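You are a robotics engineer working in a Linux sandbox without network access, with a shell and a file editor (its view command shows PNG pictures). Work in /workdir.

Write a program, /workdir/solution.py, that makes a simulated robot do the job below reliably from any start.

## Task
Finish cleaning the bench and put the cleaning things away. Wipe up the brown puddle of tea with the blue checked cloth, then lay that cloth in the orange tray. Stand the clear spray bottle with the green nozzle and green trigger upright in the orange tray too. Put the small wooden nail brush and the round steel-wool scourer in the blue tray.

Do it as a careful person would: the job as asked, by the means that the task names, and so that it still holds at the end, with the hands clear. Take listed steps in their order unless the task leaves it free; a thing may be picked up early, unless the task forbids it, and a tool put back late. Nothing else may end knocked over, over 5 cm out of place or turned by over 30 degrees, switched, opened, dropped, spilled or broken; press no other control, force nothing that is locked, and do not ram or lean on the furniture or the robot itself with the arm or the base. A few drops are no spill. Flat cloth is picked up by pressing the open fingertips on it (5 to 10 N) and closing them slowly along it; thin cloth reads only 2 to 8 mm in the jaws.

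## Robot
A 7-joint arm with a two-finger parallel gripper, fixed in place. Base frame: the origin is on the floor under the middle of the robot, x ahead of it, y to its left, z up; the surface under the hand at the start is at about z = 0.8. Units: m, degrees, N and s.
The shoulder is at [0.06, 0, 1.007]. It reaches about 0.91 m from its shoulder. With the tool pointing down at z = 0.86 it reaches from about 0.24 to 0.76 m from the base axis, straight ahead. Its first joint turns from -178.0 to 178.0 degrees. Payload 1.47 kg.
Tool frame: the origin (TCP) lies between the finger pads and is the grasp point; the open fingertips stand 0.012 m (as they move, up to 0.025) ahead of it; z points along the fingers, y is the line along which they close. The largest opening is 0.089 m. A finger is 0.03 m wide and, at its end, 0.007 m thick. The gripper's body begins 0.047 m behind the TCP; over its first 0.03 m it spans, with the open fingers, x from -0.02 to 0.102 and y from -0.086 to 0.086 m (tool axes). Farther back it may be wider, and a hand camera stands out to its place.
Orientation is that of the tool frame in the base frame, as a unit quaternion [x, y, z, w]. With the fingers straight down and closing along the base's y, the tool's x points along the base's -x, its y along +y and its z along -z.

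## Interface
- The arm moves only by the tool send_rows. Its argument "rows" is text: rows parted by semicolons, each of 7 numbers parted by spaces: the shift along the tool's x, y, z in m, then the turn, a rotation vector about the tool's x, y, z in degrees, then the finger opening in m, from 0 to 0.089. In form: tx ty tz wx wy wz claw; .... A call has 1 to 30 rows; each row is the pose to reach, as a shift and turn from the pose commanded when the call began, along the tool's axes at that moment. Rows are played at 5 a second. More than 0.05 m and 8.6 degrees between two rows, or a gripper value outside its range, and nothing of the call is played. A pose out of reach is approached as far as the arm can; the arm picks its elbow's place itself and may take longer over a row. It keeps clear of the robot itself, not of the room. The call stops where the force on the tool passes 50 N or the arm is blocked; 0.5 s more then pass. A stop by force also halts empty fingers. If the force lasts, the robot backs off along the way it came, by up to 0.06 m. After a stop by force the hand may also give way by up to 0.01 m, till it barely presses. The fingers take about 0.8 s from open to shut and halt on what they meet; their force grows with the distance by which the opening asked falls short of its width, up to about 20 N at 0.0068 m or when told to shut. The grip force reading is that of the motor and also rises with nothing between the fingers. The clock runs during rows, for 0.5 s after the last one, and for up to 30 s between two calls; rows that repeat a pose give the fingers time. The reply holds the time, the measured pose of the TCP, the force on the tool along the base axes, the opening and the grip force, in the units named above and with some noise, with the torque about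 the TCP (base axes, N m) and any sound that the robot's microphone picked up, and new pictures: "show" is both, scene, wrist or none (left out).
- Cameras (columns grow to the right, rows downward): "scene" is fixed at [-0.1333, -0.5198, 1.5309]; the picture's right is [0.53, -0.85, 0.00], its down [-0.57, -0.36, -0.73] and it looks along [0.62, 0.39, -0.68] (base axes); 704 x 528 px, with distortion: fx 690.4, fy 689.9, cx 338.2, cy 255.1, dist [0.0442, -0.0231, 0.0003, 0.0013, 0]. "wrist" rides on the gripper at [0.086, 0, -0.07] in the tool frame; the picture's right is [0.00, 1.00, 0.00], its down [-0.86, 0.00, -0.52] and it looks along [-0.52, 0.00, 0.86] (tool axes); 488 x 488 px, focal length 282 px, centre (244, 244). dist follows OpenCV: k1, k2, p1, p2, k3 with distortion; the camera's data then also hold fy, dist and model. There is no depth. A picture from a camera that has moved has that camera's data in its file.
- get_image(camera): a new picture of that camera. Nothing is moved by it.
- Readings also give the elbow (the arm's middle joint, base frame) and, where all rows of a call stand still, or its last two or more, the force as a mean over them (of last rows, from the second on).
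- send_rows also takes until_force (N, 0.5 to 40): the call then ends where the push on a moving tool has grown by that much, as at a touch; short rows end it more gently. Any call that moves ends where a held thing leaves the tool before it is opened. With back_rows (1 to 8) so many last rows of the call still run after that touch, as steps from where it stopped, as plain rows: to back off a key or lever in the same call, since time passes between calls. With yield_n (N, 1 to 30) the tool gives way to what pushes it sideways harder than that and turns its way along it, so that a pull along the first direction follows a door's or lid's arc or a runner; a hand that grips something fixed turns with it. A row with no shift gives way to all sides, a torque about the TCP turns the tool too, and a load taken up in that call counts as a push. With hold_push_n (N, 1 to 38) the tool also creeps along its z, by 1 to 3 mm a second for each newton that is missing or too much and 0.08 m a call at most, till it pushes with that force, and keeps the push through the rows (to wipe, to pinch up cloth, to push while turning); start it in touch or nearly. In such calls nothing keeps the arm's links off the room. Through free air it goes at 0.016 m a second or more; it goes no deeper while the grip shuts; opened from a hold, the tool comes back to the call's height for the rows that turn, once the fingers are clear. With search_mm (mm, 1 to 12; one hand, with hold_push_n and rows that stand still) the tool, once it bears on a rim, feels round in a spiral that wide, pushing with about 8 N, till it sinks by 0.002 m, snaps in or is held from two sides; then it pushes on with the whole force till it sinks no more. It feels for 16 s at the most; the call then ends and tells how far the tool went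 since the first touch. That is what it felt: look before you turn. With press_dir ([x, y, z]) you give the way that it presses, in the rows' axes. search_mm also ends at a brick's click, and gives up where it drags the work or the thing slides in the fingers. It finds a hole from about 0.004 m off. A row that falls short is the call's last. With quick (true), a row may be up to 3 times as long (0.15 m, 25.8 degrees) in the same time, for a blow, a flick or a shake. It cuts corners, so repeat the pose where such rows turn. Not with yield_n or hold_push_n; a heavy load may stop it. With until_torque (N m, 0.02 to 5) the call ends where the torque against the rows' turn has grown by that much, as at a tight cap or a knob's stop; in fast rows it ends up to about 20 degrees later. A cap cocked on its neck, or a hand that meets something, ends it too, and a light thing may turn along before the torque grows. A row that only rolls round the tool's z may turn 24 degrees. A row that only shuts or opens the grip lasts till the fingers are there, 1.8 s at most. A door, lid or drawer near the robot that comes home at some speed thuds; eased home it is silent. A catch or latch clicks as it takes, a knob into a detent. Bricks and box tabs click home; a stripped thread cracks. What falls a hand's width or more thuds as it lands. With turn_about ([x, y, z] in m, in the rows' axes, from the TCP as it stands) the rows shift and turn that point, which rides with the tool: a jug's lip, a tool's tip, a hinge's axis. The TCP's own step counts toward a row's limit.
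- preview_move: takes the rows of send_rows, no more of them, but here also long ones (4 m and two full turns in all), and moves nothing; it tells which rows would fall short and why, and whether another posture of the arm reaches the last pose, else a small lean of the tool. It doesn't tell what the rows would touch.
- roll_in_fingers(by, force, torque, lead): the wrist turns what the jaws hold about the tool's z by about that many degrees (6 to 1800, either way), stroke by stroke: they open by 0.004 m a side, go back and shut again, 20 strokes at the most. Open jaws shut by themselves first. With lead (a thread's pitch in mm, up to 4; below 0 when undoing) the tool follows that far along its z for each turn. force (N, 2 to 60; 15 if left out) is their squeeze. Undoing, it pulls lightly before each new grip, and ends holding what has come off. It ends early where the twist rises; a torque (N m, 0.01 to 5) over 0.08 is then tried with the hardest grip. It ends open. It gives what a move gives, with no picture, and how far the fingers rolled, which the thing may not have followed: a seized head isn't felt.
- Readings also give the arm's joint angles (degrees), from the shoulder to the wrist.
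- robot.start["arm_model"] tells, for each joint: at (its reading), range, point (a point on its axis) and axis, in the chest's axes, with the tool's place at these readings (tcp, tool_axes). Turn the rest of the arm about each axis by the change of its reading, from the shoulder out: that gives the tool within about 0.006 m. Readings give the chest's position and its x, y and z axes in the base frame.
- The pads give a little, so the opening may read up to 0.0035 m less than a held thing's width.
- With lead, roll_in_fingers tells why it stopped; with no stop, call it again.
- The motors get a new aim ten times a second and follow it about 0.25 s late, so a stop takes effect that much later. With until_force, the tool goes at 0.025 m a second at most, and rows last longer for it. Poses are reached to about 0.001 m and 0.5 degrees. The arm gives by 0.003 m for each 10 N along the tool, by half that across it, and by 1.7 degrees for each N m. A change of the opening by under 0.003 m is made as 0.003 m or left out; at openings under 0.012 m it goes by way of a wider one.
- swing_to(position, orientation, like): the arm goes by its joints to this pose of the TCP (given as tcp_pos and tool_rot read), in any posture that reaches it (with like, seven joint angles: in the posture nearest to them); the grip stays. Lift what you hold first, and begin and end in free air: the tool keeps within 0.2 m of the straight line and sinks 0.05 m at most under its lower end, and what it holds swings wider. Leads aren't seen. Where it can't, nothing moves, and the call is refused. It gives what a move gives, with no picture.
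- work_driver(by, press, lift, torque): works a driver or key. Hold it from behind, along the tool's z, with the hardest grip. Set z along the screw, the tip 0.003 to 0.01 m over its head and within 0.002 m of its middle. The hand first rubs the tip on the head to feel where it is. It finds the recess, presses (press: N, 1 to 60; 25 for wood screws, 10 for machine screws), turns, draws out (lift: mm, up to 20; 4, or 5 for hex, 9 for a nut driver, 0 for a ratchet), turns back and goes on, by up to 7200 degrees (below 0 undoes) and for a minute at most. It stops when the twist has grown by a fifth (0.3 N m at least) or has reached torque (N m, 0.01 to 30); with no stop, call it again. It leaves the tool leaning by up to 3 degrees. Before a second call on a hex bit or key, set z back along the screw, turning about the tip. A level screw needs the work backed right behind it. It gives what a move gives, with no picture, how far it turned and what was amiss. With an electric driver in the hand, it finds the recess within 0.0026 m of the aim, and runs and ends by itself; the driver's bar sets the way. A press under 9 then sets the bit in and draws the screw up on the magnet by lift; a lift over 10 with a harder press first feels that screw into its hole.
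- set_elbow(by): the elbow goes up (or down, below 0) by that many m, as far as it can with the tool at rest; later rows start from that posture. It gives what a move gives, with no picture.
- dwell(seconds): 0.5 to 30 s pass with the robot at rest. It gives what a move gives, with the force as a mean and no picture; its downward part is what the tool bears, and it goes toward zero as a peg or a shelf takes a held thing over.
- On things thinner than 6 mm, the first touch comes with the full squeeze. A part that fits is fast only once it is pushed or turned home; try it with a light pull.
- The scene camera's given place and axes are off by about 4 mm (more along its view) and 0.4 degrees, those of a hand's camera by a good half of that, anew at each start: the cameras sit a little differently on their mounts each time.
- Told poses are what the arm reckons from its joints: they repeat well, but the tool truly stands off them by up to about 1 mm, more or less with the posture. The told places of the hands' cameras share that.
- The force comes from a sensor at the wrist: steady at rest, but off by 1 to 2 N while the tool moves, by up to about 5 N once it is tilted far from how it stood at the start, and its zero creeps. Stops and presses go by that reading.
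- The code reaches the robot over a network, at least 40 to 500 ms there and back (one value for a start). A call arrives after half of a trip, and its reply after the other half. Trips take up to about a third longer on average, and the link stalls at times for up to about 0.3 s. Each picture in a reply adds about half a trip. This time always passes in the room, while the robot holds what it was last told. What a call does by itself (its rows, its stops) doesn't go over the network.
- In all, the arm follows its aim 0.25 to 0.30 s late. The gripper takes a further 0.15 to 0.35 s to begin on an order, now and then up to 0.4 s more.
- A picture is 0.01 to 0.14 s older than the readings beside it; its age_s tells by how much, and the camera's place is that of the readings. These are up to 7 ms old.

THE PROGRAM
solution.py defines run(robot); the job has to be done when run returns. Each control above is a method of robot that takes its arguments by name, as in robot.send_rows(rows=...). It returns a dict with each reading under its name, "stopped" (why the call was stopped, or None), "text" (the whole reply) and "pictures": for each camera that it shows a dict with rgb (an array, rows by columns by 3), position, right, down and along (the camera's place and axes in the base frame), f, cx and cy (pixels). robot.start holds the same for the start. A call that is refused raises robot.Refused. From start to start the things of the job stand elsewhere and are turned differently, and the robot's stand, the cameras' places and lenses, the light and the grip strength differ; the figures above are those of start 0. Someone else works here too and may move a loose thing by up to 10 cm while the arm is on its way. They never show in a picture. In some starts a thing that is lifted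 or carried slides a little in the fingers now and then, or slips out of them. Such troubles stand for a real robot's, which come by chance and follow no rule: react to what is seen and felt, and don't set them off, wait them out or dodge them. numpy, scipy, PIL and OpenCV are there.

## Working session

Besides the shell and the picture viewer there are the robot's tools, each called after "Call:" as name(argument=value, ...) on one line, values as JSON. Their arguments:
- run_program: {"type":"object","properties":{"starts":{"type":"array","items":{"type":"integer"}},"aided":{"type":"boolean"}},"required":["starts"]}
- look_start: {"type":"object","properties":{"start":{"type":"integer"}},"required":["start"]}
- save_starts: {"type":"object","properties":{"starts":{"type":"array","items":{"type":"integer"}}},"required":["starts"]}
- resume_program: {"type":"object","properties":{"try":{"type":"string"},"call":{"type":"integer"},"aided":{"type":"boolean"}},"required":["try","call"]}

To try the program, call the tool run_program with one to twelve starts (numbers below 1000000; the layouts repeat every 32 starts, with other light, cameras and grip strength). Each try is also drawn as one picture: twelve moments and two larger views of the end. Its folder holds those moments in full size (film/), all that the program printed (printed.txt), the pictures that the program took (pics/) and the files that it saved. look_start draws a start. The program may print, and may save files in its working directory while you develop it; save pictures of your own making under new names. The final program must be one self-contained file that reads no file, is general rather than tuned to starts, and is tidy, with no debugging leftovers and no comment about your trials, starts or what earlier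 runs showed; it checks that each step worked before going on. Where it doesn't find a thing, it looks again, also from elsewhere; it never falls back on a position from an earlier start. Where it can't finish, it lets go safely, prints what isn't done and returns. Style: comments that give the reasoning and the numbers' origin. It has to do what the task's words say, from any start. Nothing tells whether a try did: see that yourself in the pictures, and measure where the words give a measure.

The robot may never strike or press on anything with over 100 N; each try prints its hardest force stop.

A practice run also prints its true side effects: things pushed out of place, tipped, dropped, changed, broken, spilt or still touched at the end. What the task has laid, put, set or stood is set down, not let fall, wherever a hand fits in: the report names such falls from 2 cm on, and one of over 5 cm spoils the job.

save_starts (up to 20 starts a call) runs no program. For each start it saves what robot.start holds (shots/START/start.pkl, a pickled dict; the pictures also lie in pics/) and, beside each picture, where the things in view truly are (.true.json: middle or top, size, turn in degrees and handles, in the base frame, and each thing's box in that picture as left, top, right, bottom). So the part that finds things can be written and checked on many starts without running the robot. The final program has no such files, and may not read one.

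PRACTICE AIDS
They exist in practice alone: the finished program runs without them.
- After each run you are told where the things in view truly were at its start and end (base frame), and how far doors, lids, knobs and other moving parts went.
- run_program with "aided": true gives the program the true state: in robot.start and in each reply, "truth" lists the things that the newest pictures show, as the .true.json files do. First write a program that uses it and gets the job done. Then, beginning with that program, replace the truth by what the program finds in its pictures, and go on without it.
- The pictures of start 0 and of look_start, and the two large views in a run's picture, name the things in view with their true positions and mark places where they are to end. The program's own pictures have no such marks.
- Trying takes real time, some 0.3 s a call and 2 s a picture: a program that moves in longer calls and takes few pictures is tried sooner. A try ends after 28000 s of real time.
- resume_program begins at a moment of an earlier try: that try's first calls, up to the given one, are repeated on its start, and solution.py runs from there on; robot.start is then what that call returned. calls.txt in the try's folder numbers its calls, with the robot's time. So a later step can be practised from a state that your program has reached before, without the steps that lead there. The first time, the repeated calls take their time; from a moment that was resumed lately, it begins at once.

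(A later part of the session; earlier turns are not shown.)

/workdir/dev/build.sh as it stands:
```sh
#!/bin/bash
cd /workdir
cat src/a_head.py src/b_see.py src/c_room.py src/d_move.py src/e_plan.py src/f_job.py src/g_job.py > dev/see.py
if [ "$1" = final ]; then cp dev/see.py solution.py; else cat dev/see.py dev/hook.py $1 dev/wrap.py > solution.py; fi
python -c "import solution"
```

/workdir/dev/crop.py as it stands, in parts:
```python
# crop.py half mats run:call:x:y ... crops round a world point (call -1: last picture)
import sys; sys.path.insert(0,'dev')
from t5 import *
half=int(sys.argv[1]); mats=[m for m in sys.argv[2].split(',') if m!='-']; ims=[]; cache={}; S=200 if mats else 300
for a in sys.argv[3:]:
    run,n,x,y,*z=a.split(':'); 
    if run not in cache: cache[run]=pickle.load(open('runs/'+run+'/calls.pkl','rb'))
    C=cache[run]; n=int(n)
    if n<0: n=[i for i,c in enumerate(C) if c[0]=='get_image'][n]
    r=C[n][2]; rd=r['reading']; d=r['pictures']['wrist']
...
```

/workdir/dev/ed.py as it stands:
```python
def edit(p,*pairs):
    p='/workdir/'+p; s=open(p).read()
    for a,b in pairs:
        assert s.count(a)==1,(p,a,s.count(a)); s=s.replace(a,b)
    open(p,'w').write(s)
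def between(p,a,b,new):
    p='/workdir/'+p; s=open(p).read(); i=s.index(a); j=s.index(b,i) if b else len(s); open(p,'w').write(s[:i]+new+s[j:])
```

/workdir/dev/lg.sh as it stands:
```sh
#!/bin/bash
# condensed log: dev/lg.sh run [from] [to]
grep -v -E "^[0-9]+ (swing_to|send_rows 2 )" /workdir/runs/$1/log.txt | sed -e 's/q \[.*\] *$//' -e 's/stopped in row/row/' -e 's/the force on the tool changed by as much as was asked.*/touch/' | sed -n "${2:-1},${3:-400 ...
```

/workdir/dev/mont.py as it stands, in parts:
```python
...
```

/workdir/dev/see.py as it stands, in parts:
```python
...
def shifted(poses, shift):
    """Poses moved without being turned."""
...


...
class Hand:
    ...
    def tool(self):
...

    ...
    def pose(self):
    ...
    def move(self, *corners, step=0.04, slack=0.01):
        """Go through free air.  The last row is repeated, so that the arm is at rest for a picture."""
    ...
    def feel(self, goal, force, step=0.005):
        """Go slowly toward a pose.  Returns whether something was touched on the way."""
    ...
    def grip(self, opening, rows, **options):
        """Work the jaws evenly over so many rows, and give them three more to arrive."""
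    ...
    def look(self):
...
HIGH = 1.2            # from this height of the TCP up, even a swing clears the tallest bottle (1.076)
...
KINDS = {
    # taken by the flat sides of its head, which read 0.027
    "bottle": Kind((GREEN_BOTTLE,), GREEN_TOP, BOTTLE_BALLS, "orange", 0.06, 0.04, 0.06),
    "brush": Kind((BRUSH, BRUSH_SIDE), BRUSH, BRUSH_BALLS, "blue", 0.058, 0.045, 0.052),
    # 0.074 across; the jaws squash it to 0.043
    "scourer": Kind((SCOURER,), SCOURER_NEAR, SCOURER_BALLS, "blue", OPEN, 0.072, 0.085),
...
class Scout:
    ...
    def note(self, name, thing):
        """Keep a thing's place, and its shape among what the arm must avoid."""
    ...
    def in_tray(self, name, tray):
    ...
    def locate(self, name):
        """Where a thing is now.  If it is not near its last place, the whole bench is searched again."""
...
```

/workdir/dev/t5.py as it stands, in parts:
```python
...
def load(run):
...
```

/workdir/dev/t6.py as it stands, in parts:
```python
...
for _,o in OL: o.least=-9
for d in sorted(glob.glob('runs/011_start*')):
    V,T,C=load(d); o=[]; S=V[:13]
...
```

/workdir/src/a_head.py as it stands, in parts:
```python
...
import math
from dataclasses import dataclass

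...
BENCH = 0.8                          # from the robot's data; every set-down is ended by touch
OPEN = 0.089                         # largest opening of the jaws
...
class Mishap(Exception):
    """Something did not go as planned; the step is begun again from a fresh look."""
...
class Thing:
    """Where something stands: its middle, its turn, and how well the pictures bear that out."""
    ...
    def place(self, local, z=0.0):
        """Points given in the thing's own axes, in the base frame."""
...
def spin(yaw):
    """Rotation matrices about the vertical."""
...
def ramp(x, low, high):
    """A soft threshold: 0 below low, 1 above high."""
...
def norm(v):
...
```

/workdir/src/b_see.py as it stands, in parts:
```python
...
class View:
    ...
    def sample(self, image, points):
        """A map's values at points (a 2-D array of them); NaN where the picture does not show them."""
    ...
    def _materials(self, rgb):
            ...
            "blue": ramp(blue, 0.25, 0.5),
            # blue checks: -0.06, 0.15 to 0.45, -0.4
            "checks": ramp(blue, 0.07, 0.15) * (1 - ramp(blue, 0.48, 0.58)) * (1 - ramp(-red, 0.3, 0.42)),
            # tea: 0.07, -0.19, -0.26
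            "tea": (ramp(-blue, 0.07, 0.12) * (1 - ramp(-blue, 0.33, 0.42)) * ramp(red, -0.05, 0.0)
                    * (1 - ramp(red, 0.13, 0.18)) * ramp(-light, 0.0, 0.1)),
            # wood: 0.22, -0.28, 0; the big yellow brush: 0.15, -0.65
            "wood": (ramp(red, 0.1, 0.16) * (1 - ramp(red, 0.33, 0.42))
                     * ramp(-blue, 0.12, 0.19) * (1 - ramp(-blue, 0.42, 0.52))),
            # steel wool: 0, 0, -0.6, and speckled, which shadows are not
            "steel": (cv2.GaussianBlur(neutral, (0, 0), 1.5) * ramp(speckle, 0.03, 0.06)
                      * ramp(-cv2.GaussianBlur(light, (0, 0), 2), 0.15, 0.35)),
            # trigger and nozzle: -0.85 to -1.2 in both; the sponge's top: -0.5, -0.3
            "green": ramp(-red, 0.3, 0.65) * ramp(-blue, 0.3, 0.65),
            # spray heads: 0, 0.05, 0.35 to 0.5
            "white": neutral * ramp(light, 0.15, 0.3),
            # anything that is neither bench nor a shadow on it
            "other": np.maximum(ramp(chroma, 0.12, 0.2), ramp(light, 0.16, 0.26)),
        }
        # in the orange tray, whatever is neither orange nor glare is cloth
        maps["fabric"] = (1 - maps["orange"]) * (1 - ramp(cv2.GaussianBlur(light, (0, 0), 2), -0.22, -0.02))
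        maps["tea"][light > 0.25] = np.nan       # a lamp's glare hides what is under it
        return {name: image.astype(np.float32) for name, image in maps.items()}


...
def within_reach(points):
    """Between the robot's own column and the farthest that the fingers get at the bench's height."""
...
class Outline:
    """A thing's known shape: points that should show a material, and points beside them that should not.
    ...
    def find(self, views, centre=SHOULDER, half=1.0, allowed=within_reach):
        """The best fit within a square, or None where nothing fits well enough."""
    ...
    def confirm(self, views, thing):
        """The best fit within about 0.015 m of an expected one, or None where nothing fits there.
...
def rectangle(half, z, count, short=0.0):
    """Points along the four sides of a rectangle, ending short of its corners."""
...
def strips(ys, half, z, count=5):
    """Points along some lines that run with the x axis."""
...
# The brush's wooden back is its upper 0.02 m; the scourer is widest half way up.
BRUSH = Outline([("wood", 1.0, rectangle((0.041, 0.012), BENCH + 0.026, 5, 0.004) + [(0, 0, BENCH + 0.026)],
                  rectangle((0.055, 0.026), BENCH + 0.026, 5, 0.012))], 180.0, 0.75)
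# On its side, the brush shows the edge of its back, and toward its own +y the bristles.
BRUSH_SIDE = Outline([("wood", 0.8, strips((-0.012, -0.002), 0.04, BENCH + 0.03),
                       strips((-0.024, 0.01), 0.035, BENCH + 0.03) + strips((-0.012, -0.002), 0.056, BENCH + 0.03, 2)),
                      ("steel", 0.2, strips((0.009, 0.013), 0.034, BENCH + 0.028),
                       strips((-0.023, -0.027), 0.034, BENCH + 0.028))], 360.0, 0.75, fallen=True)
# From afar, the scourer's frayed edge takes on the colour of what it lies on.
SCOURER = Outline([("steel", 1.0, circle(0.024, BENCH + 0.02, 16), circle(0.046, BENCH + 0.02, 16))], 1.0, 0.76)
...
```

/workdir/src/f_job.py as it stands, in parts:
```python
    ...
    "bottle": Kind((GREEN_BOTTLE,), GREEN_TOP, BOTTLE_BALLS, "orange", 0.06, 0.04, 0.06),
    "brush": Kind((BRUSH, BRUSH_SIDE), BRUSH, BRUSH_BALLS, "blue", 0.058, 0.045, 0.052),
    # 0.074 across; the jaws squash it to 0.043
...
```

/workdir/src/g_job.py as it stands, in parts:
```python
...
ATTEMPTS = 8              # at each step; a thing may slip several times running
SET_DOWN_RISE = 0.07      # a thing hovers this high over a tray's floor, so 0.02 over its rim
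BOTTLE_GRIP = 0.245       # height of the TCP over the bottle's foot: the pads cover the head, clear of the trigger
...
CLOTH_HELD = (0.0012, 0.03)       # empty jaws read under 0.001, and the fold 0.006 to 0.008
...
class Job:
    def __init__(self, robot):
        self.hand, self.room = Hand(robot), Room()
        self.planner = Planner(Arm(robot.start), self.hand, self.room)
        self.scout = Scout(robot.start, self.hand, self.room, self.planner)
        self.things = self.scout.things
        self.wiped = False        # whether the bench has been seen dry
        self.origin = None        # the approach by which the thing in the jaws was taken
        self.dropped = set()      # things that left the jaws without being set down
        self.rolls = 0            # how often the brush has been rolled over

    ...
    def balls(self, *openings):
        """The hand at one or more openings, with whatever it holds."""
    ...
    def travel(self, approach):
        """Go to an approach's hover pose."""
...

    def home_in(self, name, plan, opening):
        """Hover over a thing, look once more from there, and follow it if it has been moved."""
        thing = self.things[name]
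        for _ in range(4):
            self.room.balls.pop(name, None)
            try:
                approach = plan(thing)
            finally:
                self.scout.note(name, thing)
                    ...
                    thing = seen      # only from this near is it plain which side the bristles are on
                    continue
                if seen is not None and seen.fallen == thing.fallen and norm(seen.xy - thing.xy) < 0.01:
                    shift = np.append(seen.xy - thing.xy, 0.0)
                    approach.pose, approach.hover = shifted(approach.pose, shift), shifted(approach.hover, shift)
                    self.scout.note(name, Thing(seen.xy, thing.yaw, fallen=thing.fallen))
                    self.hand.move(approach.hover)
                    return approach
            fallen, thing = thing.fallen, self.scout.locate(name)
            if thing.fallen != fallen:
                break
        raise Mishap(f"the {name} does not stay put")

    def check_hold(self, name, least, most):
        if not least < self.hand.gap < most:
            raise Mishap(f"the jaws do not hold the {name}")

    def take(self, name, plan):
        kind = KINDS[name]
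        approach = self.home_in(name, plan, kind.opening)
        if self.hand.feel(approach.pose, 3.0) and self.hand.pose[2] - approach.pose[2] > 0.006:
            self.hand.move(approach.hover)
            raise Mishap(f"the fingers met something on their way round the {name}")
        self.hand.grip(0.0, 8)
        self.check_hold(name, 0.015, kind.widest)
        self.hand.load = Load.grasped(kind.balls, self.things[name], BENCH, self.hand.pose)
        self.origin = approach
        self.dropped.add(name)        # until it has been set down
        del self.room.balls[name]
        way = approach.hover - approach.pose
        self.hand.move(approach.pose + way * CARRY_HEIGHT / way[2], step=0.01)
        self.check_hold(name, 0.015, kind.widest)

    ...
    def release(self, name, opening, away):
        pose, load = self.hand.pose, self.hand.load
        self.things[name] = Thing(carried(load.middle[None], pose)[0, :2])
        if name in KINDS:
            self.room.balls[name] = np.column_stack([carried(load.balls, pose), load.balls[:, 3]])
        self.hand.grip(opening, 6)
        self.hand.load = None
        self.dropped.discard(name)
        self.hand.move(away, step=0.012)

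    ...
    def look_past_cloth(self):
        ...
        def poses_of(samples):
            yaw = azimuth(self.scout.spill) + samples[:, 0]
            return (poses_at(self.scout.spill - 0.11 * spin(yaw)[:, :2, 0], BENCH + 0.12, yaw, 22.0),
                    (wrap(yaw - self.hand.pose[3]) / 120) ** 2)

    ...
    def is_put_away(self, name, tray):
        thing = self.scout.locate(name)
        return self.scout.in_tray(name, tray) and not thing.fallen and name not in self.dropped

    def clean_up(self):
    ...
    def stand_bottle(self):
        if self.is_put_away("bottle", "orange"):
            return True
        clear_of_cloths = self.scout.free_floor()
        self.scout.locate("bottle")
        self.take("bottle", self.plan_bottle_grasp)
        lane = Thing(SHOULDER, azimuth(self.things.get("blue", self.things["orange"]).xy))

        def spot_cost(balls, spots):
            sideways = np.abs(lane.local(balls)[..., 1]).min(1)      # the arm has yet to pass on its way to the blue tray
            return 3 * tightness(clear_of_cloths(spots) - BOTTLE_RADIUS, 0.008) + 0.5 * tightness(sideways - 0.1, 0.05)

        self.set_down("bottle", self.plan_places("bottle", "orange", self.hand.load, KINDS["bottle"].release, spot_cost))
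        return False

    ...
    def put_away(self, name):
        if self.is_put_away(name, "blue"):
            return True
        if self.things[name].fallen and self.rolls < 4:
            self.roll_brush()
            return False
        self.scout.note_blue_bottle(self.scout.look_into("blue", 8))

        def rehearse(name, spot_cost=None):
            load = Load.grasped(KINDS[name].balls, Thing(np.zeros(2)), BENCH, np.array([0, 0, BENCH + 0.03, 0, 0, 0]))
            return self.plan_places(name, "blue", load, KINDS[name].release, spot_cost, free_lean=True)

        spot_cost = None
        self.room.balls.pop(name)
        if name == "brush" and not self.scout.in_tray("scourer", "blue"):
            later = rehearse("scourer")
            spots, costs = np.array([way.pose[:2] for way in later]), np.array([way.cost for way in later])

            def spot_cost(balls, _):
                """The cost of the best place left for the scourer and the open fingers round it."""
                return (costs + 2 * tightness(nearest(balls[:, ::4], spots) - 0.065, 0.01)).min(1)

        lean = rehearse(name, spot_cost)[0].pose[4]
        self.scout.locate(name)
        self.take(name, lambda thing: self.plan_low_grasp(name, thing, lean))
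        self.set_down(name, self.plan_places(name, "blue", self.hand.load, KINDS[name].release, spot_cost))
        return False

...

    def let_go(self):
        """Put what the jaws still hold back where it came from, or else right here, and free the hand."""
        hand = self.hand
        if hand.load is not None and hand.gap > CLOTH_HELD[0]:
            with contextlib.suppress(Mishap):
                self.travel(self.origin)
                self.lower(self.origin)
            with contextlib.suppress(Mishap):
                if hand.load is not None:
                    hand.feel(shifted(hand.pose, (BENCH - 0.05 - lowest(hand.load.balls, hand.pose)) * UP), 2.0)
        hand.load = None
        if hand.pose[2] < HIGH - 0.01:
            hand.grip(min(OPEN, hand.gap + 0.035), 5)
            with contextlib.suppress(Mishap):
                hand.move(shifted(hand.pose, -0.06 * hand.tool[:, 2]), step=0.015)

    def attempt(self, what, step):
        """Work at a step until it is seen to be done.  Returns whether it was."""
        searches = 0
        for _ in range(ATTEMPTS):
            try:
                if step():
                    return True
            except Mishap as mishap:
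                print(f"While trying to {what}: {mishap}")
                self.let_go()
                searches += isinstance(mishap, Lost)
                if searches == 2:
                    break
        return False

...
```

```bash
cd /workdir; python - <<'E'
import sys; sys.path.insert(0,'dev')
from ed import *
between('src/g_job.py','    def home_in(','    def check_hold','''    def hover_over(self, name, thing, plan, opening):
        """Plan the way to a thing and go to its hover pose.  Returns the plan and a picture from there."""
        self.room.balls.pop(name, None)       # the thing itself is meant to be touched
        try:
            approach = plan(thing)
        finally:
            self.scout.note(name, thing)
        self.hand.opening = opening
        self.travel(approach)
        return approach, [self.hand.look()]

    def home_in(self, name, plan, opening):
        """Hover over a thing, correct the aim by a last look, and follow the thing if it has been moved."""
        fallen = self.things[name].fallen
        for _ in range(3):
            thing = self.scout.locate(name)
            if thing.fallen != fallen:
                break
            approach, view = self.hover_over(name, thing, plan, opening)
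            if name == "cloth":               # large and soft, so it needs no fine aim
                seen = self.scout.find(name, view, thing.xy, 0.15)
                if seen is not None and norm(seen.xy - thing.xy) < 0.02:
                    return approach
                continue
            seen = BRUSH_SIDE.find(view, thing.xy, 0.02) if fallen else KINDS[name].near.confirm(view, thing)
            if seen is None or norm(seen.xy - thing.xy) > (0.02 if fallen else 0.01):
                continue
            if fallen:                        # only from this near is it plain which side the bristles are on
                return self.hover_over(name, seen, plan, opening)[0]
            shift = np.append(seen.xy - thing.xy, 0.0)
            self.scout.note(name, Thing(seen.xy, thing.yaw))
            self.hand.move(shifted(approach.hover, shift))
            return replace(approach, pose=shifted(approach.pose, shift), hover=shifted(approach.hover, shift))
        raise Mishap(f"the {name} does not stay put")

''')
edit('src/a_head.py',('import dataclass','import dataclass, replace'))
edit('src/g_job.py',
('''        self.origin = None        # the approach by which the thing in the jaws was taken
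        self.dropped = set()      # things that left the jaws without being set down
''','''        self.taken = None         # the name of the thing that is on its way, and the approach that took it
        self.dropped = set()      # things that left the jaws without being set down
'''),
('''        self.origin = approach
        self.dropped.add(name)        # until it has been set down
''','''        self.taken = name, approach
'''),
('''        self.origin = approach
        self.dropped.add("cloth")
''','''        self.taken = "cloth", approach
'''),
('''        self.hand.load = None
        self.dropped.discard(name)
''','''        self.hand.load = self.taken = None
'''),
('''        thing = self.scout.locate(name)
        return self.scout.in_tray(name, tray) and not thing.fallen and name not in self.dropped
''','''        """What has fallen into its tray by itself is taken up once more, to be set down properly."""
        thing, dropped = self.scout.locate(name), name in self.dropped
        self.dropped.discard(name)
        return self.scout.in_tray(name, tray) and not dropped and not (thing.fallen and self.rolls < ROLLS)
'''),
('''        self.scout.locate("bottle")
''',''),
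('''        self.scout.locate(name)
        self.take(''','''        self.take('''),
('self.rolls < 4','self.rolls < ROLLS'),
('''SET_DOWN_RISE = 0.07 ''','''ROLLS = 4                 # tries at righting the brush, before it is put away as it lies
SET_DOWN_RISE = 0.07 '''),
('0.11 * spin(yaw)[:, :2, 0], BENCH + 0.12','0.13 * spin(yaw)[:, :2, 0], BENCH + 0.13'),
)
between('src/g_job.py','    def let_go(','    def attempt','''    def let_go(self):
        """Put what the jaws still hold back where it came from, or else right here, and free the hand."""
        hand = self.hand
        if self.taken is not None:
            name, origin = self.taken
            if hand.load is not None and hand.gap > CLOTH_HELD[0]:
                with contextlib.suppress(Mishap):
                    self.travel(origin)
                with contextlib.suppress(Mishap):
                    hand.feel(np.array([*hand.pose[:2], BENCH, *hand.pose[3:]]), 2.0)
            if hand.load is None:
                self.dropped.add(name)
            self.scout.note(name, Thing(hand.pose[:2], hand.pose[3]))
        hand.load = self.taken = None
        if hand.pose[2] < HIGH - 0.01:
            hand.grip(min(OPEN, hand.gap + 0.035), 5)
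            with contextlib.suppress(Mishap):
                hand.move(shifted(hand.pose, -0.06 * hand.tool[:, 2]), step=0.015)

''')
E
cat > dev/resume.py <<'E'
# resume.py RUN 'python code run with job' : writes dev/x_resume.py and builds
import sys,pickle,os,numpy as np
s=pickle.load(open('runs/'+sys.argv[1]+'/calls.pkl','rb'))[0][2]
L=lambda v:np.asarray(v).tolist()
body='\n'.join('    '+l for l in sys.argv[2].split('\n'))
open('dev/x_resume.py','w').write('''
_AM=%r
_SC=%r
def run(robot):
    robot.start=dict(robot.start); robot.start['arm_model']=_AM; robot.start['pictures']={'scene':_SC}
    job=Job(robot); hand=job.hand; scout=job.scout; hand.opening=min(hand.gap,OPEN)
%s
'''%({k:L(v) for k,v in s['arm_model'].items()},{k:L(s['pictures']['scene'][k]) for k in('position','along')},body))
os.system('dev/build.sh dev/x_resume.py')
E
python dev/resume.py 011_start9 'scout.survey()
print(job.attempt("brush",lambda:job.put_away("brush")))'
```

```text
(no output)
```

Call:
resume_program(try="011_start9", call=135, aided=true)

```text
start 9: the program ran to its end; ended at 470 s after 118 calls; force stops 0; side effects: nail brush tipped; nail brush was let fall 4 cm into its place; picture: runs/012_start9/film.png
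truly, at the start (base frame, m): checked cloth middle [0.367, -0.279, 0.803], its own corners [[0.434, -0.341, 0.805], [0.437, -0.337, 0.806], [0.419, -0.339, 0.809], [0.418, -0.334, 0.808]], 26% lying open; tray top [0.346, 0.165, 0.804], turned 42.0 degrees; green-topped spray bottle middle [0.35, -0.46, 0.907], turned -90.0 degrees; nail brush middle [0.517, -0.3, 0.817], turned -84.0 degrees; steel scourer middle [0.709, -0.435, 0.817], turned -7.0 degrees; green nozzle middle [0.35, -0.406, 1.064], turned to 0.0 degrees (shut 0.0, open 90.0); spray head middle [0.35, -0.458, 0.941], turned -90.0 degrees; green trigger middle [0.35, -0.405, 1.028], turned to -0.0 degrees (shut 0.0, open 30.0)
truly, at the end (base frame, m): checked cloth middle [0.351, 0.088, 0.818], its own corners [[0.298, 0.053, 0.805], [0.302, 0.049, 0.805], [0.308, 0.035, 0.822], [0.312, 0.04, 0.825]], 11% lying open; tray top [0.346, 0.165, 0.804], turned 42.0 degrees; green-topped spray bottle middle [0.28, 0.159, 0.911], turned 14.0 degrees; nail brush middle [0.588, -0.302, 0.817], turned -98.0 degrees; steel scourer middle [0.709, -0.435, 0.817], turned -7.0 degrees
truly, parts that move: green nozzle turns from 0 (shut) to 90 (open) degrees: 0 at the start, 0 to 0 on the way, 0 at the end; green trigger turns from 0 (shut) to 30 (open) degrees: -0 at the start, -0 to -0 on the way, -0 at the end; blue nozzle turns from 0 (shut) to 90 (open) degrees: 0 at the start, 0 to 0 on the way, 0 at the end; blue trigger turns from 0 (shut) to 30 (open) degrees: -0 at the start, -0 to -0 on the way, -0 at the end; right double base unit door turns from 0 (shut) to 108 (open) degrees: 0 at the start, 0 to 0 on the way, 0 at the end; left double base unit door turns from 0 (shut) to 108 (open)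 degrees: 0 at the start, 0 to 0 on the way, 0 at the end; kitchen cleaner trigger turns from 0 (shut) to 20 (open) degrees: -0 at the start, -0 to -0 on the way, -0 at the end; soap dispenser pump slides from 0 (shut) to 13 (open) mm: -0 at the start, -0 to -0 on the way, -0 at the end
While trying to brush: the brush is nowhere to be seen
While trying to brush: the brush is nowhere to be seen
False
```

```bash
cd /workdir; dev/lg.sh 012_start9 | awk '/== put_away/{c++} c>=1' | head -42 | cut -c1-170
```

```text
== put_away brush
== survey 
43 image wrist
46 image wrist
49 image wrist
52 image wrist
55 image wrist
  > find orange Thing(0.349 0.163 y43 s0.74) 0.3s
  > find bottle None 0.5s
  > find brush None 0.3s
  > find scourer Thing(0.714 -0.437 y-0 s0.97) 0.1s
58 image wrist
61 image wrist
64 image wrist
67 image wrist
70 image wrist
73 image wrist
76 image wrist
79 image wrist
  > find orange Thing(0.350 0.164 y43 s0.75) 0.5s
  > find blue Thing(0.762 -0.040 y-90 s0.83) 0.5s
  > find bottle Thing(0.279 0.155 y-166 s0.59) 1.1s
  > find brush None 0.6s
  > find scourer Thing(0.715 -0.437 y0 s0.96) 0.2s
  > find cloth Thing(0.352 0.087 y27 s1.00) 0.4s
  > find_tea  [] 0.3s
!! MISHAP put_away brush the brush is nowhere to be seen
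== let_go 
== put_away brush
== survey 
82 image wrist
85 image wrist
88 image wrist
91 image wrist
94 image wrist
  > find orange Thing(0.349 0.164 y43 s0.74) 0.3s
  > find bottle Thing(0.278 0.157 y-165 s0.65) 0.5s
  > find brush None 0.3s
  > find scourer Thing(0.715 -0.438 y0 s0.97) 0.1s
97 image wrist
100 image wrist
103 image wrist
```

```bash
cd /workdir; python dev/crop.py 80 wood,steel,blue 012_start9:43:0.588:-0.302 012_start9:46:0.588:-0.302 012_start9:73:0.588:-0.302 012_start9:76:0.588:-0.302 012_start9:79:0.588:-0.302 012_start9:82:0.588:-0.302; ls runs/012_start9/film
```

```text
00_0s.png
01_25s.png
02_47s.png
03_68s.png
04_100s.png
05_135s.png
06_172s.png
07_219s.png
08_274s.png
09_322s.png
10_400s.png
11_470s.png
```

View /workdir/view/m1.png

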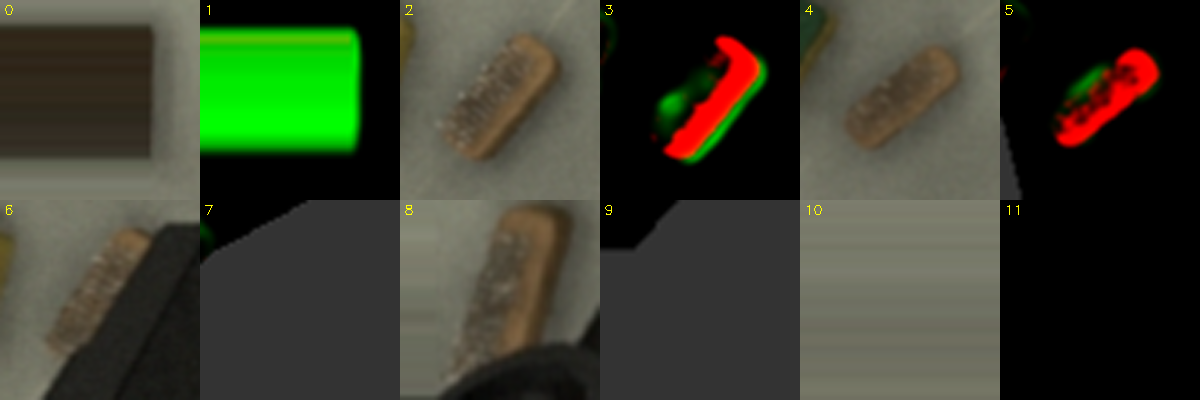

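```bash
cd /workdir; python dev/resume.py 012_start9 '''
def truth():
    r=robot.get_image(camera="wrist")
    t=[t for t in r["truth"] if t["name"]=="nail brush"][0]; print(t); return t
xy=np.array([0.588,-0.302]); yaw=-98.0
for k in range(3):
    for a in (14,0): scout.look_from(overview(xy,a))
    t=truth(); xy=np.array(t["centre"][:2])
    v=[hand.look()]; b=scout.find("brush",v,xy,0.1); print(b)
    if b is not None and not b.fallen: break
    b=b or Thing(xy,yaw)
    ap,v=job.hover_over("brush",b,job.plan_roll,0.0)
    across=spin(b.yaw)[:,1]
    for ahead, up in ((0.0, 0.0), (0.008, 0.0), (0.02, 0.011), (0.036, 0.017), (0.054, 0.019)):
        hand.feel(shifted(ap.pose, ahead * across + up * UP), 4.0); hand.look()
    hand.move(shifted(hand.pose, 0.03 * UP), step=0.015)
'''
```

```text
Traceback (most recent call last):
  File "/workdir/dev/resume.py", line 13, in <module>
    '''%({k:L(v) for k,v in s['arm_model'].items()},{k:L(s['pictures']['scene'][k]) for k in('position','along')},body))
                                                         ~~~~~~~~~~~~~^^^^^^^^^
KeyError: 'scene'
```

Call:
resume_program(try="011_start9", call=135, aided=true)

```text
start 9: the program ran to its end; ended at 464 s after 118 calls; force stops 0; side effects: nail brush tipped; nail brush was let fall 4 cm into its place; picture: runs/013_start9/film.png
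truly, at the start (base frame, m): checked cloth middle [0.367, -0.279, 0.803], its own corners [[0.434, -0.341, 0.805], [0.437, -0.337, 0.806], [0.419, -0.339, 0.809], [0.418, -0.334, 0.808]], 26% lying open; tray top [0.346, 0.165, 0.804], turned 42.0 degrees; green-topped spray bottle middle [0.35, -0.46, 0.907], turned -90.0 degrees; nail brush middle [0.517, -0.3, 0.817], turned -84.0 degrees; steel scourer middle [0.709, -0.435, 0.817], turned -7.0 degrees; green nozzle middle [0.35, -0.406, 1.064], turned to 0.0 degrees (shut 0.0, open 90.0); spray head middle [0.35, -0.458, 0.941], turned -90.0 degrees; green trigger middle [0.35, -0.405, 1.028], turned to -0.0 degrees (shut 0.0, open 30.0)
truly, at the end (base frame, m): checked cloth middle [0.351, 0.088, 0.818], its own corners [[0.298, 0.053, 0.805], [0.302, 0.049, 0.805], [0.308, 0.035, 0.822], [0.312, 0.04, 0.825]], 11% lying open; tray top [0.346, 0.165, 0.804], turned 42.0 degrees; green-topped spray bottle middle [0.28, 0.159, 0.911], turned 14.0 degrees; nail brush middle [0.588, -0.302, 0.817], turned -98.0 degrees; steel scourer middle [0.709, -0.435, 0.817], turned -7.0 degrees
truly, parts that move: green nozzle turns from 0 (shut) to 90 (open) degrees: 0 at the start, 0 to 0 on the way, 0 at the end; green trigger turns from 0 (shut) to 30 (open) degrees: -0 at the start, -0 to -0 on the way, -0 at the end; kitchen cleaner trigger turns from 0 (shut) to 20 (open) degrees: -0 at the start, -0 to -0 on the way, -0 at the end; soap dispenser pump slides from 0 (shut) to 13 (open) mm: -0 at the start, -0 to -0 on the way, -0 at the end; blue trigger turns from 0 (shut) to 30 (open) degrees: -0 at the start, -0 to -0 on the way, -0 at the end; blue nozzle turns from 0 (shut) to 90 (open) degrees: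 0 at the start, 0 to 0 on the way, 0 at the end
While trying to brush: the brush is nowhere to be seen
While trying to brush: the brush is nowhere to be seen
False
```

```bash
cd /workdir; rm -rf runs/013_start9; python dev/resume.py 011_start9 '''
def truth():
    r=robot.get_image(camera="wrist")
    t=[t for t in r["truth"] if t["name"]=="nail brush"][0]; print(t); return t
xy=np.array([0.588,-0.302]); yaw=-98.0
hand.move(shifted(hand.pose,0.25*UP))
for k in range(3):
    for a in (14,0): scout.look_from(overview(xy,a))
    t=truth(); xy=np.array(t["centre"][:2])
    v=[hand.look()]; b=scout.find("brush",v,xy,0.1); print(b)
    if b is not None and not b.fallen: break
    b=b or Thing(xy,yaw+180)
    ap,v=job.hover_over("brush",b,job.plan_roll,0.0)
    across=spin(b.yaw)[:,1]
    for ahead, up in ((0.0, 0.0), (0.008, 0.0), (0.02, 0.011), (0.036, 0.017), (0.054, 0.019)):
        hand.feel(shifted(ap.pose, ahead * across + up * UP), 4.0); hand.look()
    hand.move(shifted(hand.pose, 0.03 * UP), step=0.015)
''' && echo built
```

```text
built
```

Call:
resume_program(try="011_start9", call=135, aided=true)

```text
start 9: the program ran to its end; ended at 293 s after 9 calls; force stops 0; side effects: nail brush tipped; nail brush was let fall 4 cm into its place; picture: runs/014_start9/film.png
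truly, at the start (base frame, m): checked cloth middle [0.367, -0.279, 0.803], its own corners [[0.434, -0.341, 0.805], [0.437, -0.337, 0.806], [0.419, -0.339, 0.809], [0.418, -0.334, 0.808]], 26% lying open; tray top [0.346, 0.165, 0.804], turned 42.0 degrees; green-topped spray bottle middle [0.35, -0.46, 0.907], turned -90.0 degrees; nail brush middle [0.517, -0.3, 0.817], turned -84.0 degrees; steel scourer middle [0.709, -0.435, 0.817], turned -7.0 degrees; green nozzle middle [0.35, -0.406, 1.064], turned to 0.0 degrees (shut 0.0, open 90.0); spray head middle [0.35, -0.458, 0.941], turned -90.0 degrees; green trigger middle [0.35, -0.405, 1.028], turned to -0.0 degrees (shut 0.0, open 30.0)
truly, at the end (base frame, m): checked cloth middle [0.351, 0.088, 0.818], its own corners [[0.298, 0.053, 0.805], [0.302, 0.049, 0.805], [0.308, 0.035, 0.822], [0.312, 0.04, 0.825]], 11% lying open; tray top [0.346, 0.165, 0.804], turned 42.0 degrees; green-topped spray bottle middle [0.28, 0.159, 0.911], turned 14.0 degrees; nail brush middle [0.588, -0.302, 0.817], turned -98.0 degrees; tray top [0.76, -0.04, 0.804], turned -90.0 degrees; steel scourer middle [0.709, -0.435, 0.817], turned -7.0 degrees; kitchen cleaner trigger middle [0.817, -0.336, 1.025], turned to -0.0 degrees (shut 0.0, open 20.0); spray head middle [0.771, 0.022, 0.945], turned -97.0 degrees; sponge middle [0.69, -0.26, 0.816]
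truly, parts that move: green nozzle turns from 0 (shut) to 90 (open) degrees: 0 at the start, 0 to 0 on the way, 0 at the end; green trigger turns from 0 (shut) to 30 (open) degrees: -0 at the start, -0 to -0 on the way, -0 at the end; kitchen cleaner trigger turns from 0 (shut) to 20 (open) degrees: -0 at the start, -0 to -0 on the way, -0 at the end; soap dispenser pump slides from 0 (shut) to 13 (open) mm: -0 at the start, -0 to -0 on the way, -0 at the end; blue trigger turns from 0 (shut) to 30 (open) degrees: -0 at the start, -0 to -0 on the way, -0 at the end; blue nozzle turns from 0 (shut) to 90 (open) degrees: 0 at the start, 0 to 0 on the way, 0 at the end
{'name': 'nail brush', 'centre': [0.588, -0.302, 0.817], 'size': [0.095, 0.036, 0.034], 'yaw': -98.0, 'tilt': 180, 'foot_top_z': [0.8, 0.834]}
Thing(xy=array([ 0.59 , -0.304]), yaw=np.float64(81.64106541754973), score=0.9716422387531825, fallen=False, patch=None)
```

```bash
cd /workdir; cat > dev/t7.py <<'E'
import sys; sys.path.insert(0,'dev')
from t5 import *
def chans(v):
    log=np.log(cv2.GaussianBlur(v.rgb.astype(np.float32),(0,0),0.8)+8); red,blue,light=log[...,0]-log[...,1],log[...,2]-log[...,1],log[...,1]
    g=(np.hypot(red,blue)<0.25)&(light>math.log(60))&~v.hidden
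    red,blue,light=(c-np.median(c[g]) for c in(red,blue,light))
    fine=cv2.GaussianBlur(np.abs(light-cv2.GaussianBlur(light,(0,0),1.5)),(0,0),2)
    return red,blue,light,fine
for d in sorted(glob.glob('runs/011_start*'))+sorted(glob.glob('runs/010_start[378]'))+['runs/014_start9']:
    V,T,C=load(d); V=V[13:] if '014' not in d else V; o=[]
    for v in V:
        if v.eye[2]>1.34 and '014' not in d: continue
        c=v.eye+v.axes[2]*(0.82-v.eye[2])/v.axes[2][2]
        t=BRUSH.find([v],c[:2],0.15)
        if t is None: continue
        p=t.place(strips((-0.005,0,0.005),0.028,0.83,9))[None]
        o.append([v.eye[2]]+[np.nanmean(v.sample(c,p)) for c in chans(v)])
    o=np.array(o); far=o[:,0]>1.15
    print(d[5:].ljust(12),'far red %.2f..%.2f blue %.2f..%.2f light %.2f..%.2f fine %.3f..%.3f'%tuple(x for k in range(1,5) for x in(o[far,k].min(),o[far,k].max())), 'near',o[~far][:1,1:])
E
python dev/t7.py;  python dev/crop.py 80 wood,steel,blue 014_start9:-1:0.588:-0.302 014_start9:-4:0.588:-0.302
```

```text
011_start10  far red 0.21..0.22 blue -0.29..-0.27 light -0.08..-0.01 fine 0.011..0.012 near [[ 0.232 -0.269 -0.242  0.007]]
011_start11  far red 0.21..0.23 blue -0.28..-0.25 light -0.04..0.03 fine 0.009..0.011 near [[ 0.225 -0.245 -0.053  0.007]]
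011_start12  far red 0.21..0.22 blue -0.28..-0.25 light -0.09..0.06 fine 0.011..0.012 near [[ 0.226 -0.292 -0.011  0.006]]
011_start13  far red 0.20..0.22 blue -0.28..-0.24 light -0.07..0.10 fine 0.009..0.011 near [[ 0.221 -0.291 -0.014  0.007]]
011_start14  far red 0.22..0.24 blue -0.28..-0.25 light -0.06..0.07 fine 0.010..0.014 near [[ 0.232 -0.278  0.002  0.007]]
011_start15  far red 0.22..0.22 blue -0.29..-0.27 light -0.02..-0.00 fine 0.013..0.014 near [[ 0.234 -0.273 -0.354  0.009]]
011_start2   far red 0.22..0.24 blue -0.27..-0.27 light -0.13..0.02 fine 0.010..0.011 near [[ 0.237 -0.302 -0.416  0.006]]
011_start21  far red 0.20..0.23 blue -0.28..-0.25 light -0.19..-0.04 fine 0.009..0.014 near [[ 0.219 -0.287 -0.069  0.006]]
011_start4   far red 0.22..0.22 blue -0.28..-0.27 light -0.11..-0.03 fine 0.010..0.012 near [[ 0.225 -0.265 -0.261  0.007]]
011_start5   far red 0.22..0.23 blue -0.28..-0.25 light -0.05..0.04 fine 0.011..0.013 near [[ 0.239 -0.279 -0.208  0.006]]
011_start6   far red 0.21..0.22 blue -0.26..-0.25 light -0.02..0.02 fine 0.009..0.009 near [[ 0.226 -0.252 -0.217  0.006]]
011_start9   far red 0.23..0.23 blue -0.25..-0.25 light -0.09..-0.09 fine 0.009..0.009 near [[ 0.24  -0.288 -0.028  0.007]]
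010_start3   far red 0.22..0.23 blue -0.27..-0.26 light -0.02..0.07 fine 0.010..0.013 near [[ 0.231 -0.252 -0.206  0.009]]
010_start7   far red 0.23..0.23 blue -0.28..-0.26 light -0.11..0.01 fine 0.012..0.013 near [[ 0.226 -0.255 -0.278  0.007]]
010_start8   far red 0.21..0.22 blue -0.28..-0.25 light -0.00..0.06 fine 0.010..0.012 near [[ 0.228 -0.253 -0.033  0.006]]
014_start9   far red 0.16..0.19 blue -0.17..-0.13 light -0.44..-0.43 fine 0.020..0.030 near []
```

View /workdir/view/m1.png

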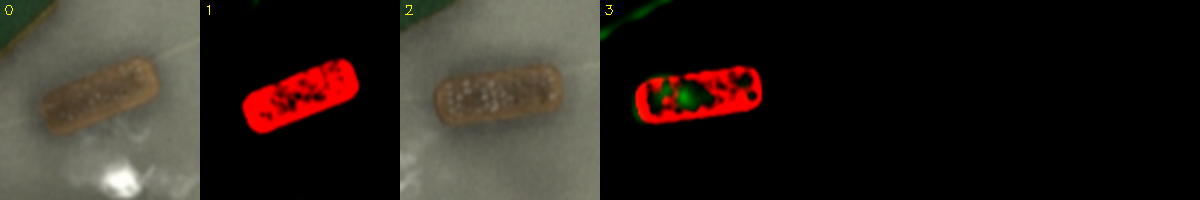

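```bash
cd /workdir; python - <<'E'
import sys; sys.path.insert(0,'dev')
from ed import *
edit('src/b_see.py',
('''                     * ramp(-blue, 0.12, 0.19) * (1 - ramp(-blue, 0.42, 0.52))),
''','''                     * ramp(-blue, 0.15, 0.22) * (1 - ramp(-blue, 0.42, 0.52))),
            # the nail brush's bristles, with wood showing between them: 0.08 to 0.19, -0.06 to -0.17, -0.44
            "bristles": (ramp(red, 0.03, 0.07) * (1 - ramp(red, 0.25, 0.33)) * ramp(-blue, 0.0, 0.04)
                         * (1 - ramp(-blue, 0.19, 0.24)) * ramp(-light, 0.1, 0.25)),
'''),
('''        # in the orange tray, whatever''','''        maps["brush"] = np.minimum(maps["wood"] + maps["bristles"], 1.0)
        # in the orange tray, whatever'''),
('''# From afar, the scourer's''','''BRUSH_UPTURNED = Outline([("brush", 0.6, rectangle((0.041, 0.012), BENCH + 0.02, 5, 0.004),
                           rectangle((0.056, 0.028), BENCH + 0.02, 5, 0.012)),
                          ("bristles", 0.4, strips((-0.005, 0.005), 0.028, BENCH + 0.026),
                           strips((-0.03, 0.03), 0.028, BENCH + 0.02))], 180.0, 0.7, fallen=True)
# From afar, the scourer's'''))
edit('src/f_job.py',('(BRUSH, BRUSH_SIDE)','(BRUSH, BRUSH_SIDE, BRUSH_UPTURNED)'))
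E
dev/build.sh; cat > dev/t6.py <<'E'
import sys; sys.path.insert(0,'dev')
from t5 import *
OL=(BRUSH,BRUSH_SIDE,BRUSH_UPTURNED)
for o in OL: o.least=-9
S=lambda vs,*a,**k:' '.join('%.2f'%o.find(vs,*a,**k).score for o in OL)
V=load('runs/014_start9')[0]; xy=np.array([0.588,-0.302])
print('upturned',[S([v],xy,0.05) for v in V[:2]])
V=load('runs/012_start9')[0]; print([S(V[k:k+13],xy,0.05) for k in (0,13,26)])
for d in sorted(glob.glob('runs/011_start*'))[::2]+['runs/011_start9']:
    V,T,C=load(d); t=BRUSH.find(V[:13])
    far=lambda p:(norm(p[...,:2]-t.xy)>0.1)&within_reach(p)
    fs=[BRUSH_UPTURNED.find(vs,allowed=far) for vs in (V[:13],V[:5],V[9:11],V[10:11],V[8:9],V[15:16])]
    f=max(fs[1:],key=lambda f:f.score)
    print(d[14:].ljust(2),'true',S(V[:13],t.xy,0.05),'end',S(V[-1:],T['blue']['top'][:2],0.12),'false %.2f %.2f@%.2f,%.2f'%(fs[0].score,f.score,*f.xy))
E
python dev/t6.py
```

```text
upturned ['0.57 0.51 1.00', '0.84 0.45 0.96']
['0.40 0.31 0.85', '0.45 0.37 0.93', '0.52 0.44 0.91']
10 true 1.00 0.55 0.59 end 1.00 0.71 0.60 false 0.34 0.75@0.48,0.13
12 true 0.99 0.55 0.60 end 1.00 0.80 0.60 false 0.31 0.65@0.46,0.06
14 true 0.95 0.56 0.58 end 1.00 0.76 0.60 false 0.40 0.67@0.46,0.07
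2  true 0.99 0.52 0.60 end 1.00 0.76 0.60 false 0.37 0.69@0.49,0.06
4  true 1.00 0.54 0.60 end 1.00 0.76 0.60 false 0.33 0.70@0.76,-0.33
6  true 0.95 0.52 0.57 end 0.58 0.96 0.58 false 0.33 0.56@0.89,-0.37
9  true 0.96 0.54 0.58 end 0.56 0.93 0.53 false 0.36 0.73@0.46,0.09
```

```bash
cd /workdir; python - <<'E'
import sys; sys.path.insert(0,'dev')
from ed import *
edit('src/b_see.py',('''BRUSH = Outline([("wood", 1.0, rectangle((0.041, 0.012), BENCH + 0.026, 5, 0.004) + [(0, 0, BENCH + 0.026)],
''','''BRUSH = Outline([("wood", 1.0, rectangle((0.041, 0.012), BENCH + 0.026, 5, 0.004)
                  + strips((-0.004, 0.004), 0.028, BENCH + 0.03),
'''),('180.0, 0.7, fallen','180.0, 0.8, fallen'))
edit('src/g_job.py',('''            seen = BRUSH_SIDE.find(view, thing.xy, 0.02) if fallen else KINDS[name].near.confirm(view, thing)
            if seen is None or norm''','''            seen = self.scout.find(name, view, thing.xy, 0.02) if fallen else KINDS[name].near.confirm(view, thing)
            if seen is None or seen.fallen != fallen or norm'''))
E
python dev/resume.py 011_start9 '''
hand.move(shifted(hand.pose,0.25*UP))
scout.surveys=1; scout.ahead=-5.0; scout.survey()
print(job.attempt("brush",lambda:job.put_away("brush")))
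''' && python dev/t6.py | head -2
```

```text
upturned ['0.44 0.51 1.00', '0.74 0.45 0.96']
['0.35 0.31 0.85', '0.39 0.37 0.93', '0.44 0.44 0.91']
```

Call:
resume_program(try="011_start9", call=135, aided=true)

```text
start 9: the program ran to its end; ended at 595 s after 150 calls; force stops 0; side effects: nail brush tipped; picture: runs/015_start9/film.png
truly, at the start (base frame, m): checked cloth middle [0.367, -0.279, 0.803], its own corners [[0.434, -0.341, 0.805], [0.437, -0.337, 0.806], [0.419, -0.339, 0.809], [0.418, -0.334, 0.808]], 26% lying open; tray top [0.346, 0.165, 0.804], turned 42.0 degrees; green-topped spray bottle middle [0.35, -0.46, 0.907], turned -90.0 degrees; nail brush middle [0.517, -0.3, 0.817], turned -84.0 degrees; steel scourer middle [0.709, -0.435, 0.817], turned -7.0 degrees; green nozzle middle [0.35, -0.406, 1.064], turned to 0.0 degrees (shut 0.0, open 90.0); spray head middle [0.35, -0.458, 0.941], turned -90.0 degrees; green trigger middle [0.35, -0.405, 1.028], turned to -0.0 degrees (shut 0.0, open 30.0)
truly, at the end (base frame, m): checked cloth middle [0.351, 0.088, 0.818], its own corners [[0.298, 0.053, 0.805], [0.302, 0.049, 0.805], [0.308, 0.035, 0.822], [0.312, 0.04, 0.825]], 11% lying open; tray top [0.346, 0.165, 0.804], turned 42.0 degrees; green-topped spray bottle middle [0.28, 0.159, 0.911], turned 14.0 degrees; nail brush middle [0.794, -0.091, 0.821], turned 55.0 degrees; tray top [0.76, -0.04, 0.804], turned -90.0 degrees; steel scourer middle [0.709, -0.435, 0.817], turned -7.0 degrees; spray head middle [0.771, 0.022, 0.945], turned -97.0 degrees; blue nozzle middle [0.778, 0.073, 1.068], turned to 0.0 degrees (shut 0.0, open 90.0); blue trigger middle [0.778, 0.074, 1.032], turned to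 -0.0 degrees (shut 0.0, open 30.0); blue-topped spray bottle middle [0.771, 0.019, 0.911], turned -97.0 degrees; kitchen cleaner trigger middle [0.817, -0.336, 1.025], turned to -0.0 degrees (shut 0.0, open 20.0); soap dispenser pump middle [0.91, -0.25, 0.958], slid to -0.0 (shut 0.0, open 0.013); plastic tray middle [0.76, -0.04, 0.826], turned -90.0 degrees; measuring jug middle [0.725, 0.2, 0.872], turned 110.0 degrees; sponge middle [0.69, -0.26, 0.816]
truly, parts that move: green nozzle turns from 0 (shut) to 90 (open) degrees: 0 at the start, 0 to 0 on the way, 0 at the end; green trigger turns from 0 (shut) to 30 (open) degrees: -0 at the start, -0 to -0 on the way, -0 at the end; kitchen cleaner trigger turns from 0 (shut) to 20 (open) degrees: -0 at the start, -0 to -0 on the way, -0 at the end; soap dispenser pump slides from 0 (shut) to 13 (open) mm: -0 at the start, -0 to -0 on the way, -0 at the end; blue trigger turns from 0 (shut) to 30 (open) degrees: -0 at the start, -0 to -0 on the way, -0 at the end; blue nozzle turns from 0 (shut) to 90 (open) degrees: 0 at the start, 0 to 0 on the way, 0 at the end
True
```

```bash
cd /workdir; dev/lg.sh 015_start9 | awk '/== put_away/{c++} c>=1' | grep -v image | head -24 | cut -c1-170; grep "find brush" runs/015_start9/log.txt | cut -c16-60 | tr '\n' ';'; python - <<'E'
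import pickle
C=pickle.load(open('/workdir/runs/015_start9/calls.pkl','rb')); last=None
for i,c in enumerate(C):
    for t in c[2].get('truth',[]):
        if t['name']=='nail brush' and t!=last: print(i,t['centre'],t['yaw'],t.get('tilt')); last=t
E
```

```text
== put_away brush
  > find brush Thing(0.590 -0.306 y82 s0.97) FALLEN 0.1s
== roll_brush 
  > find brush Thing(0.591 -0.306 y85 s0.93) FALLEN 0.1s
  > approaches  App([  0.623  -0.313   0.85  -94.565  -7.772   0.   ] hov[ 0.623 -0.313  0.91 ] cost 0.54 clear 0.019) 0.3s
  > route  n19 z 406 377 348 319 291 261 224 193 156 110 clear 0.025 0.5s
47 send_rows 28  t 362.3 p [0.5855, -0.309, 0.9863] F [-0.5, -0.4, 0.1] gap 0.0 
48 send_rows 5  t 364.2 p [0.6224, -0.3123, 0.9095] F [-0.4, -0.1, 0.0] gap 0.0 
  > find brush None 0.0s
  > route  n18 z 126 158 190 222 255 287 319 352 384 clear 0.039 0.0s
50 send_rows 19  t 369.7 p [0.515, -0.2519, 1.2005] F [-0.4, -0.4, 0.2] gap 0.0 
  > find brush Thing(0.582 -0.233 y83 s0.98) FALLEN 0.1s
  > find brush Thing(0.583 -0.233 y82 s1.00) FALLEN 0.0s
  > approaches  App([  0.617  -0.216   0.852 -97.706  29.817   0.   ] hov[ 0.621 -0.193  0.912] cost 4.80 clear 0.002) 0.3s
  > route  n19 z 411 393 376 361 343 298 250 202 156 112 clear 0.004 0.5s
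57 send_rows 28  t 385.4 p [0.6202, -0.1927, 0.9113] F [0.0, -0.1, 0.1] gap 0.0 
58 send_rows 1  t 386.6 p [0.6201, -0.1927, 0.9117] F [0.0, -0.1, 0.1] gap 0.0 
  > find brush Thing(0.577 -0.238 y90 s0.99) FALLEN 0.0s
  > approaches  App([  0.609  -0.221   0.852 -90.461  26.592   0.   ] hov[ 0.609 -0.214  0.912] cost 3.51 clear 0.004) 0.3s
  > route  n10 z 111 111 111 111 111 111 111 112 112 112 clear 0.019 0.4s
60 send_rows 11  t 391.1 p [0.6097, -0.214, 0.9118] F [-0.3, 0.0, 0.2] gap 0.0 
  > home_in brush App([  0.609  -0.221   0.852 -90.461  26.592   0.   ] hov[ 0.609 -0.214  0.912] cost 3.51 clear 0.004) 2.8s
62 send_rows 13 {'until_force': 4.0} t 395.3 p [0.6094, -0.2217, 0.8515] F [-0.2, -0.1, 0.3] gap 0.0 
64 send_rows 4 {'until_force': 4.0} t 398.4 p [0.5889, -0.2212, 0.8622] F [-0.2, -0.3, 0.2] gap 0.0 
Thing(0.589 -0.300 y83 s0.91) FALLEN 0.6s;Thing(0.590 -0.301 y83 s0.93) FALLEN 1.3s;Thing(0.590 -0.306 y82 s0.97) FALLEN 0.1s;Thing(0.591 -0.306 y85 s0.93) FALLEN 0.1s;None 0.0s;Thing(0.582 -0.233 y83 s0.98) FALLEN 0.1s;Thing(0.583 -0.233 y82 s1.00) FALLEN 0.0s;Thing(0.577 -0.238 y90 s0.99) FALLEN 0.0s;Thing(0.572 -0.236 y-85 s1.00) FALLEN 0.1s;Thing(0.572 -0.235 y-85 s1.00) FALLEN 0.1s;Thing(0.570 -0.240 y88 s0.92) FALLEN 0.0s;Thing(0.567 -0.235 y-83 s1.00) FALLEN 0.1s;Thing(0.567 -0.234 y-85 s1.00) FALLEN 0.1s;Thing(0.565 -0.240 y-90 s0.88) FALLEN 0.0s;Thing(0.574 -0.233 y-85 s0.99) FALLEN 0.1s;Thing(0.574 -0.233 y-82 s0.99) FALLEN 0.1s;Thing(0.573 -0.241 y90 s0.93) FALLEN 0.0s;Thing(0.570 -0.236 y-83 s1.00) FALLEN 0.1s;Thing(0.568 -0.231 y-81 s1.00) FALLEN 0.1s;Thing(0.566 -0.235 y-82 s1.00) FALLEN 0.0s;Thing(0.798 -0.092 y58 s0.97) FALLEN 0.1s;0 [0.588, -0.302, 0.817] -98.0 180
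48 [0.582, -0.254, 0.817] -98.0 180
49 [0.579, -0.233, 0.817] -97.0 180
63 [0.578, -0.233, 0.817] -96.0 180
64 [0.569, -0.232, 0.817] -87.0 180
65 [0.568, -0.232, 0.817] -87.0 180
81 [0.564, -0.232, 0.817] -84.0 180
82 [0.563, -0.232, 0.817] -83.0 180
97 [0.567, -0.232, 0.817] -85.0 180
98 [0.571, -0.232, 0.817] -85.0 180
116 [0.567, -0.232, 0.817] -83.0 180
117 [0.566, -0.232, 0.817] -82.0 180
138 [0.565, -0.232, 0.817] -82.0 180
139 [0.564, -0.225, 0.836] -82.0 180
140 [0.543, -0.189, 0.846] 35.0 177
141 [0.782, -0.105, 0.893] 55.0 175
143 [0.79, -0.096, 0.848] 55.0 176
144 [0.795, -0.09, 0.823] 55.0 176
145 [0.794, -0.091, 0.821] 55.0 180
```

```bash
cd /workdir; python dev/resume.py 011_start9 '''
def truth(tag):
    r=robot.get_image(camera="wrist")
    t=[t for t in r["truth"] if t["name"]=="nail brush"][0]; print(tag,t["centre"],t["yaw"],t.get("tilt"),hand.reading["tcp_pos"],hand.reading["wrist_force"]); return t
hand.move(shifted(hand.pose,0.25*UP))
scout.look_from(overview(np.array([0.58,-0.3])))
hand.opening=0.0
def goto(u,v):
    t=truth("start")
    hand.move(np.array([*t["centre"][:2],0.92,t["yaw"],0,0])); robot.dwell(seconds=2)
    t=truth("over"); b=Thing(np.array(t["centre"][:2]),t["yaw"]); a=-spin(b.yaw)[:,1]
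    p=np.array([*(b.xy+u*a[:2]),BENCH+v+0.025,b.yaw,0,0]); hand.move(shifted(p,0.03*UP)); return p,a
p,a=goto(-0.034,0.029); hand.feel(p,4)
for d in (0.02,0.03,0.045): hand.feel(shifted(p,d*a),4); truth("A %.3f"%d)
hand.move(shifted(hand.pose,0.05*UP))
p,a=goto(0.014,0.025); hand.feel(p,2); truth("touch"); hand.send([hand.pose]*4,hold_push_n=3); 
for k in range(5):
    p=hand.pose; hand.send([shifted(p,0.002*j*a) for j in range(1,5)],hold_push_n=3); truth("B %d"%k)
hand.move(shifted(hand.pose,0.05*UP)); truth("end")
''' && echo ok
```

```text
ok
```

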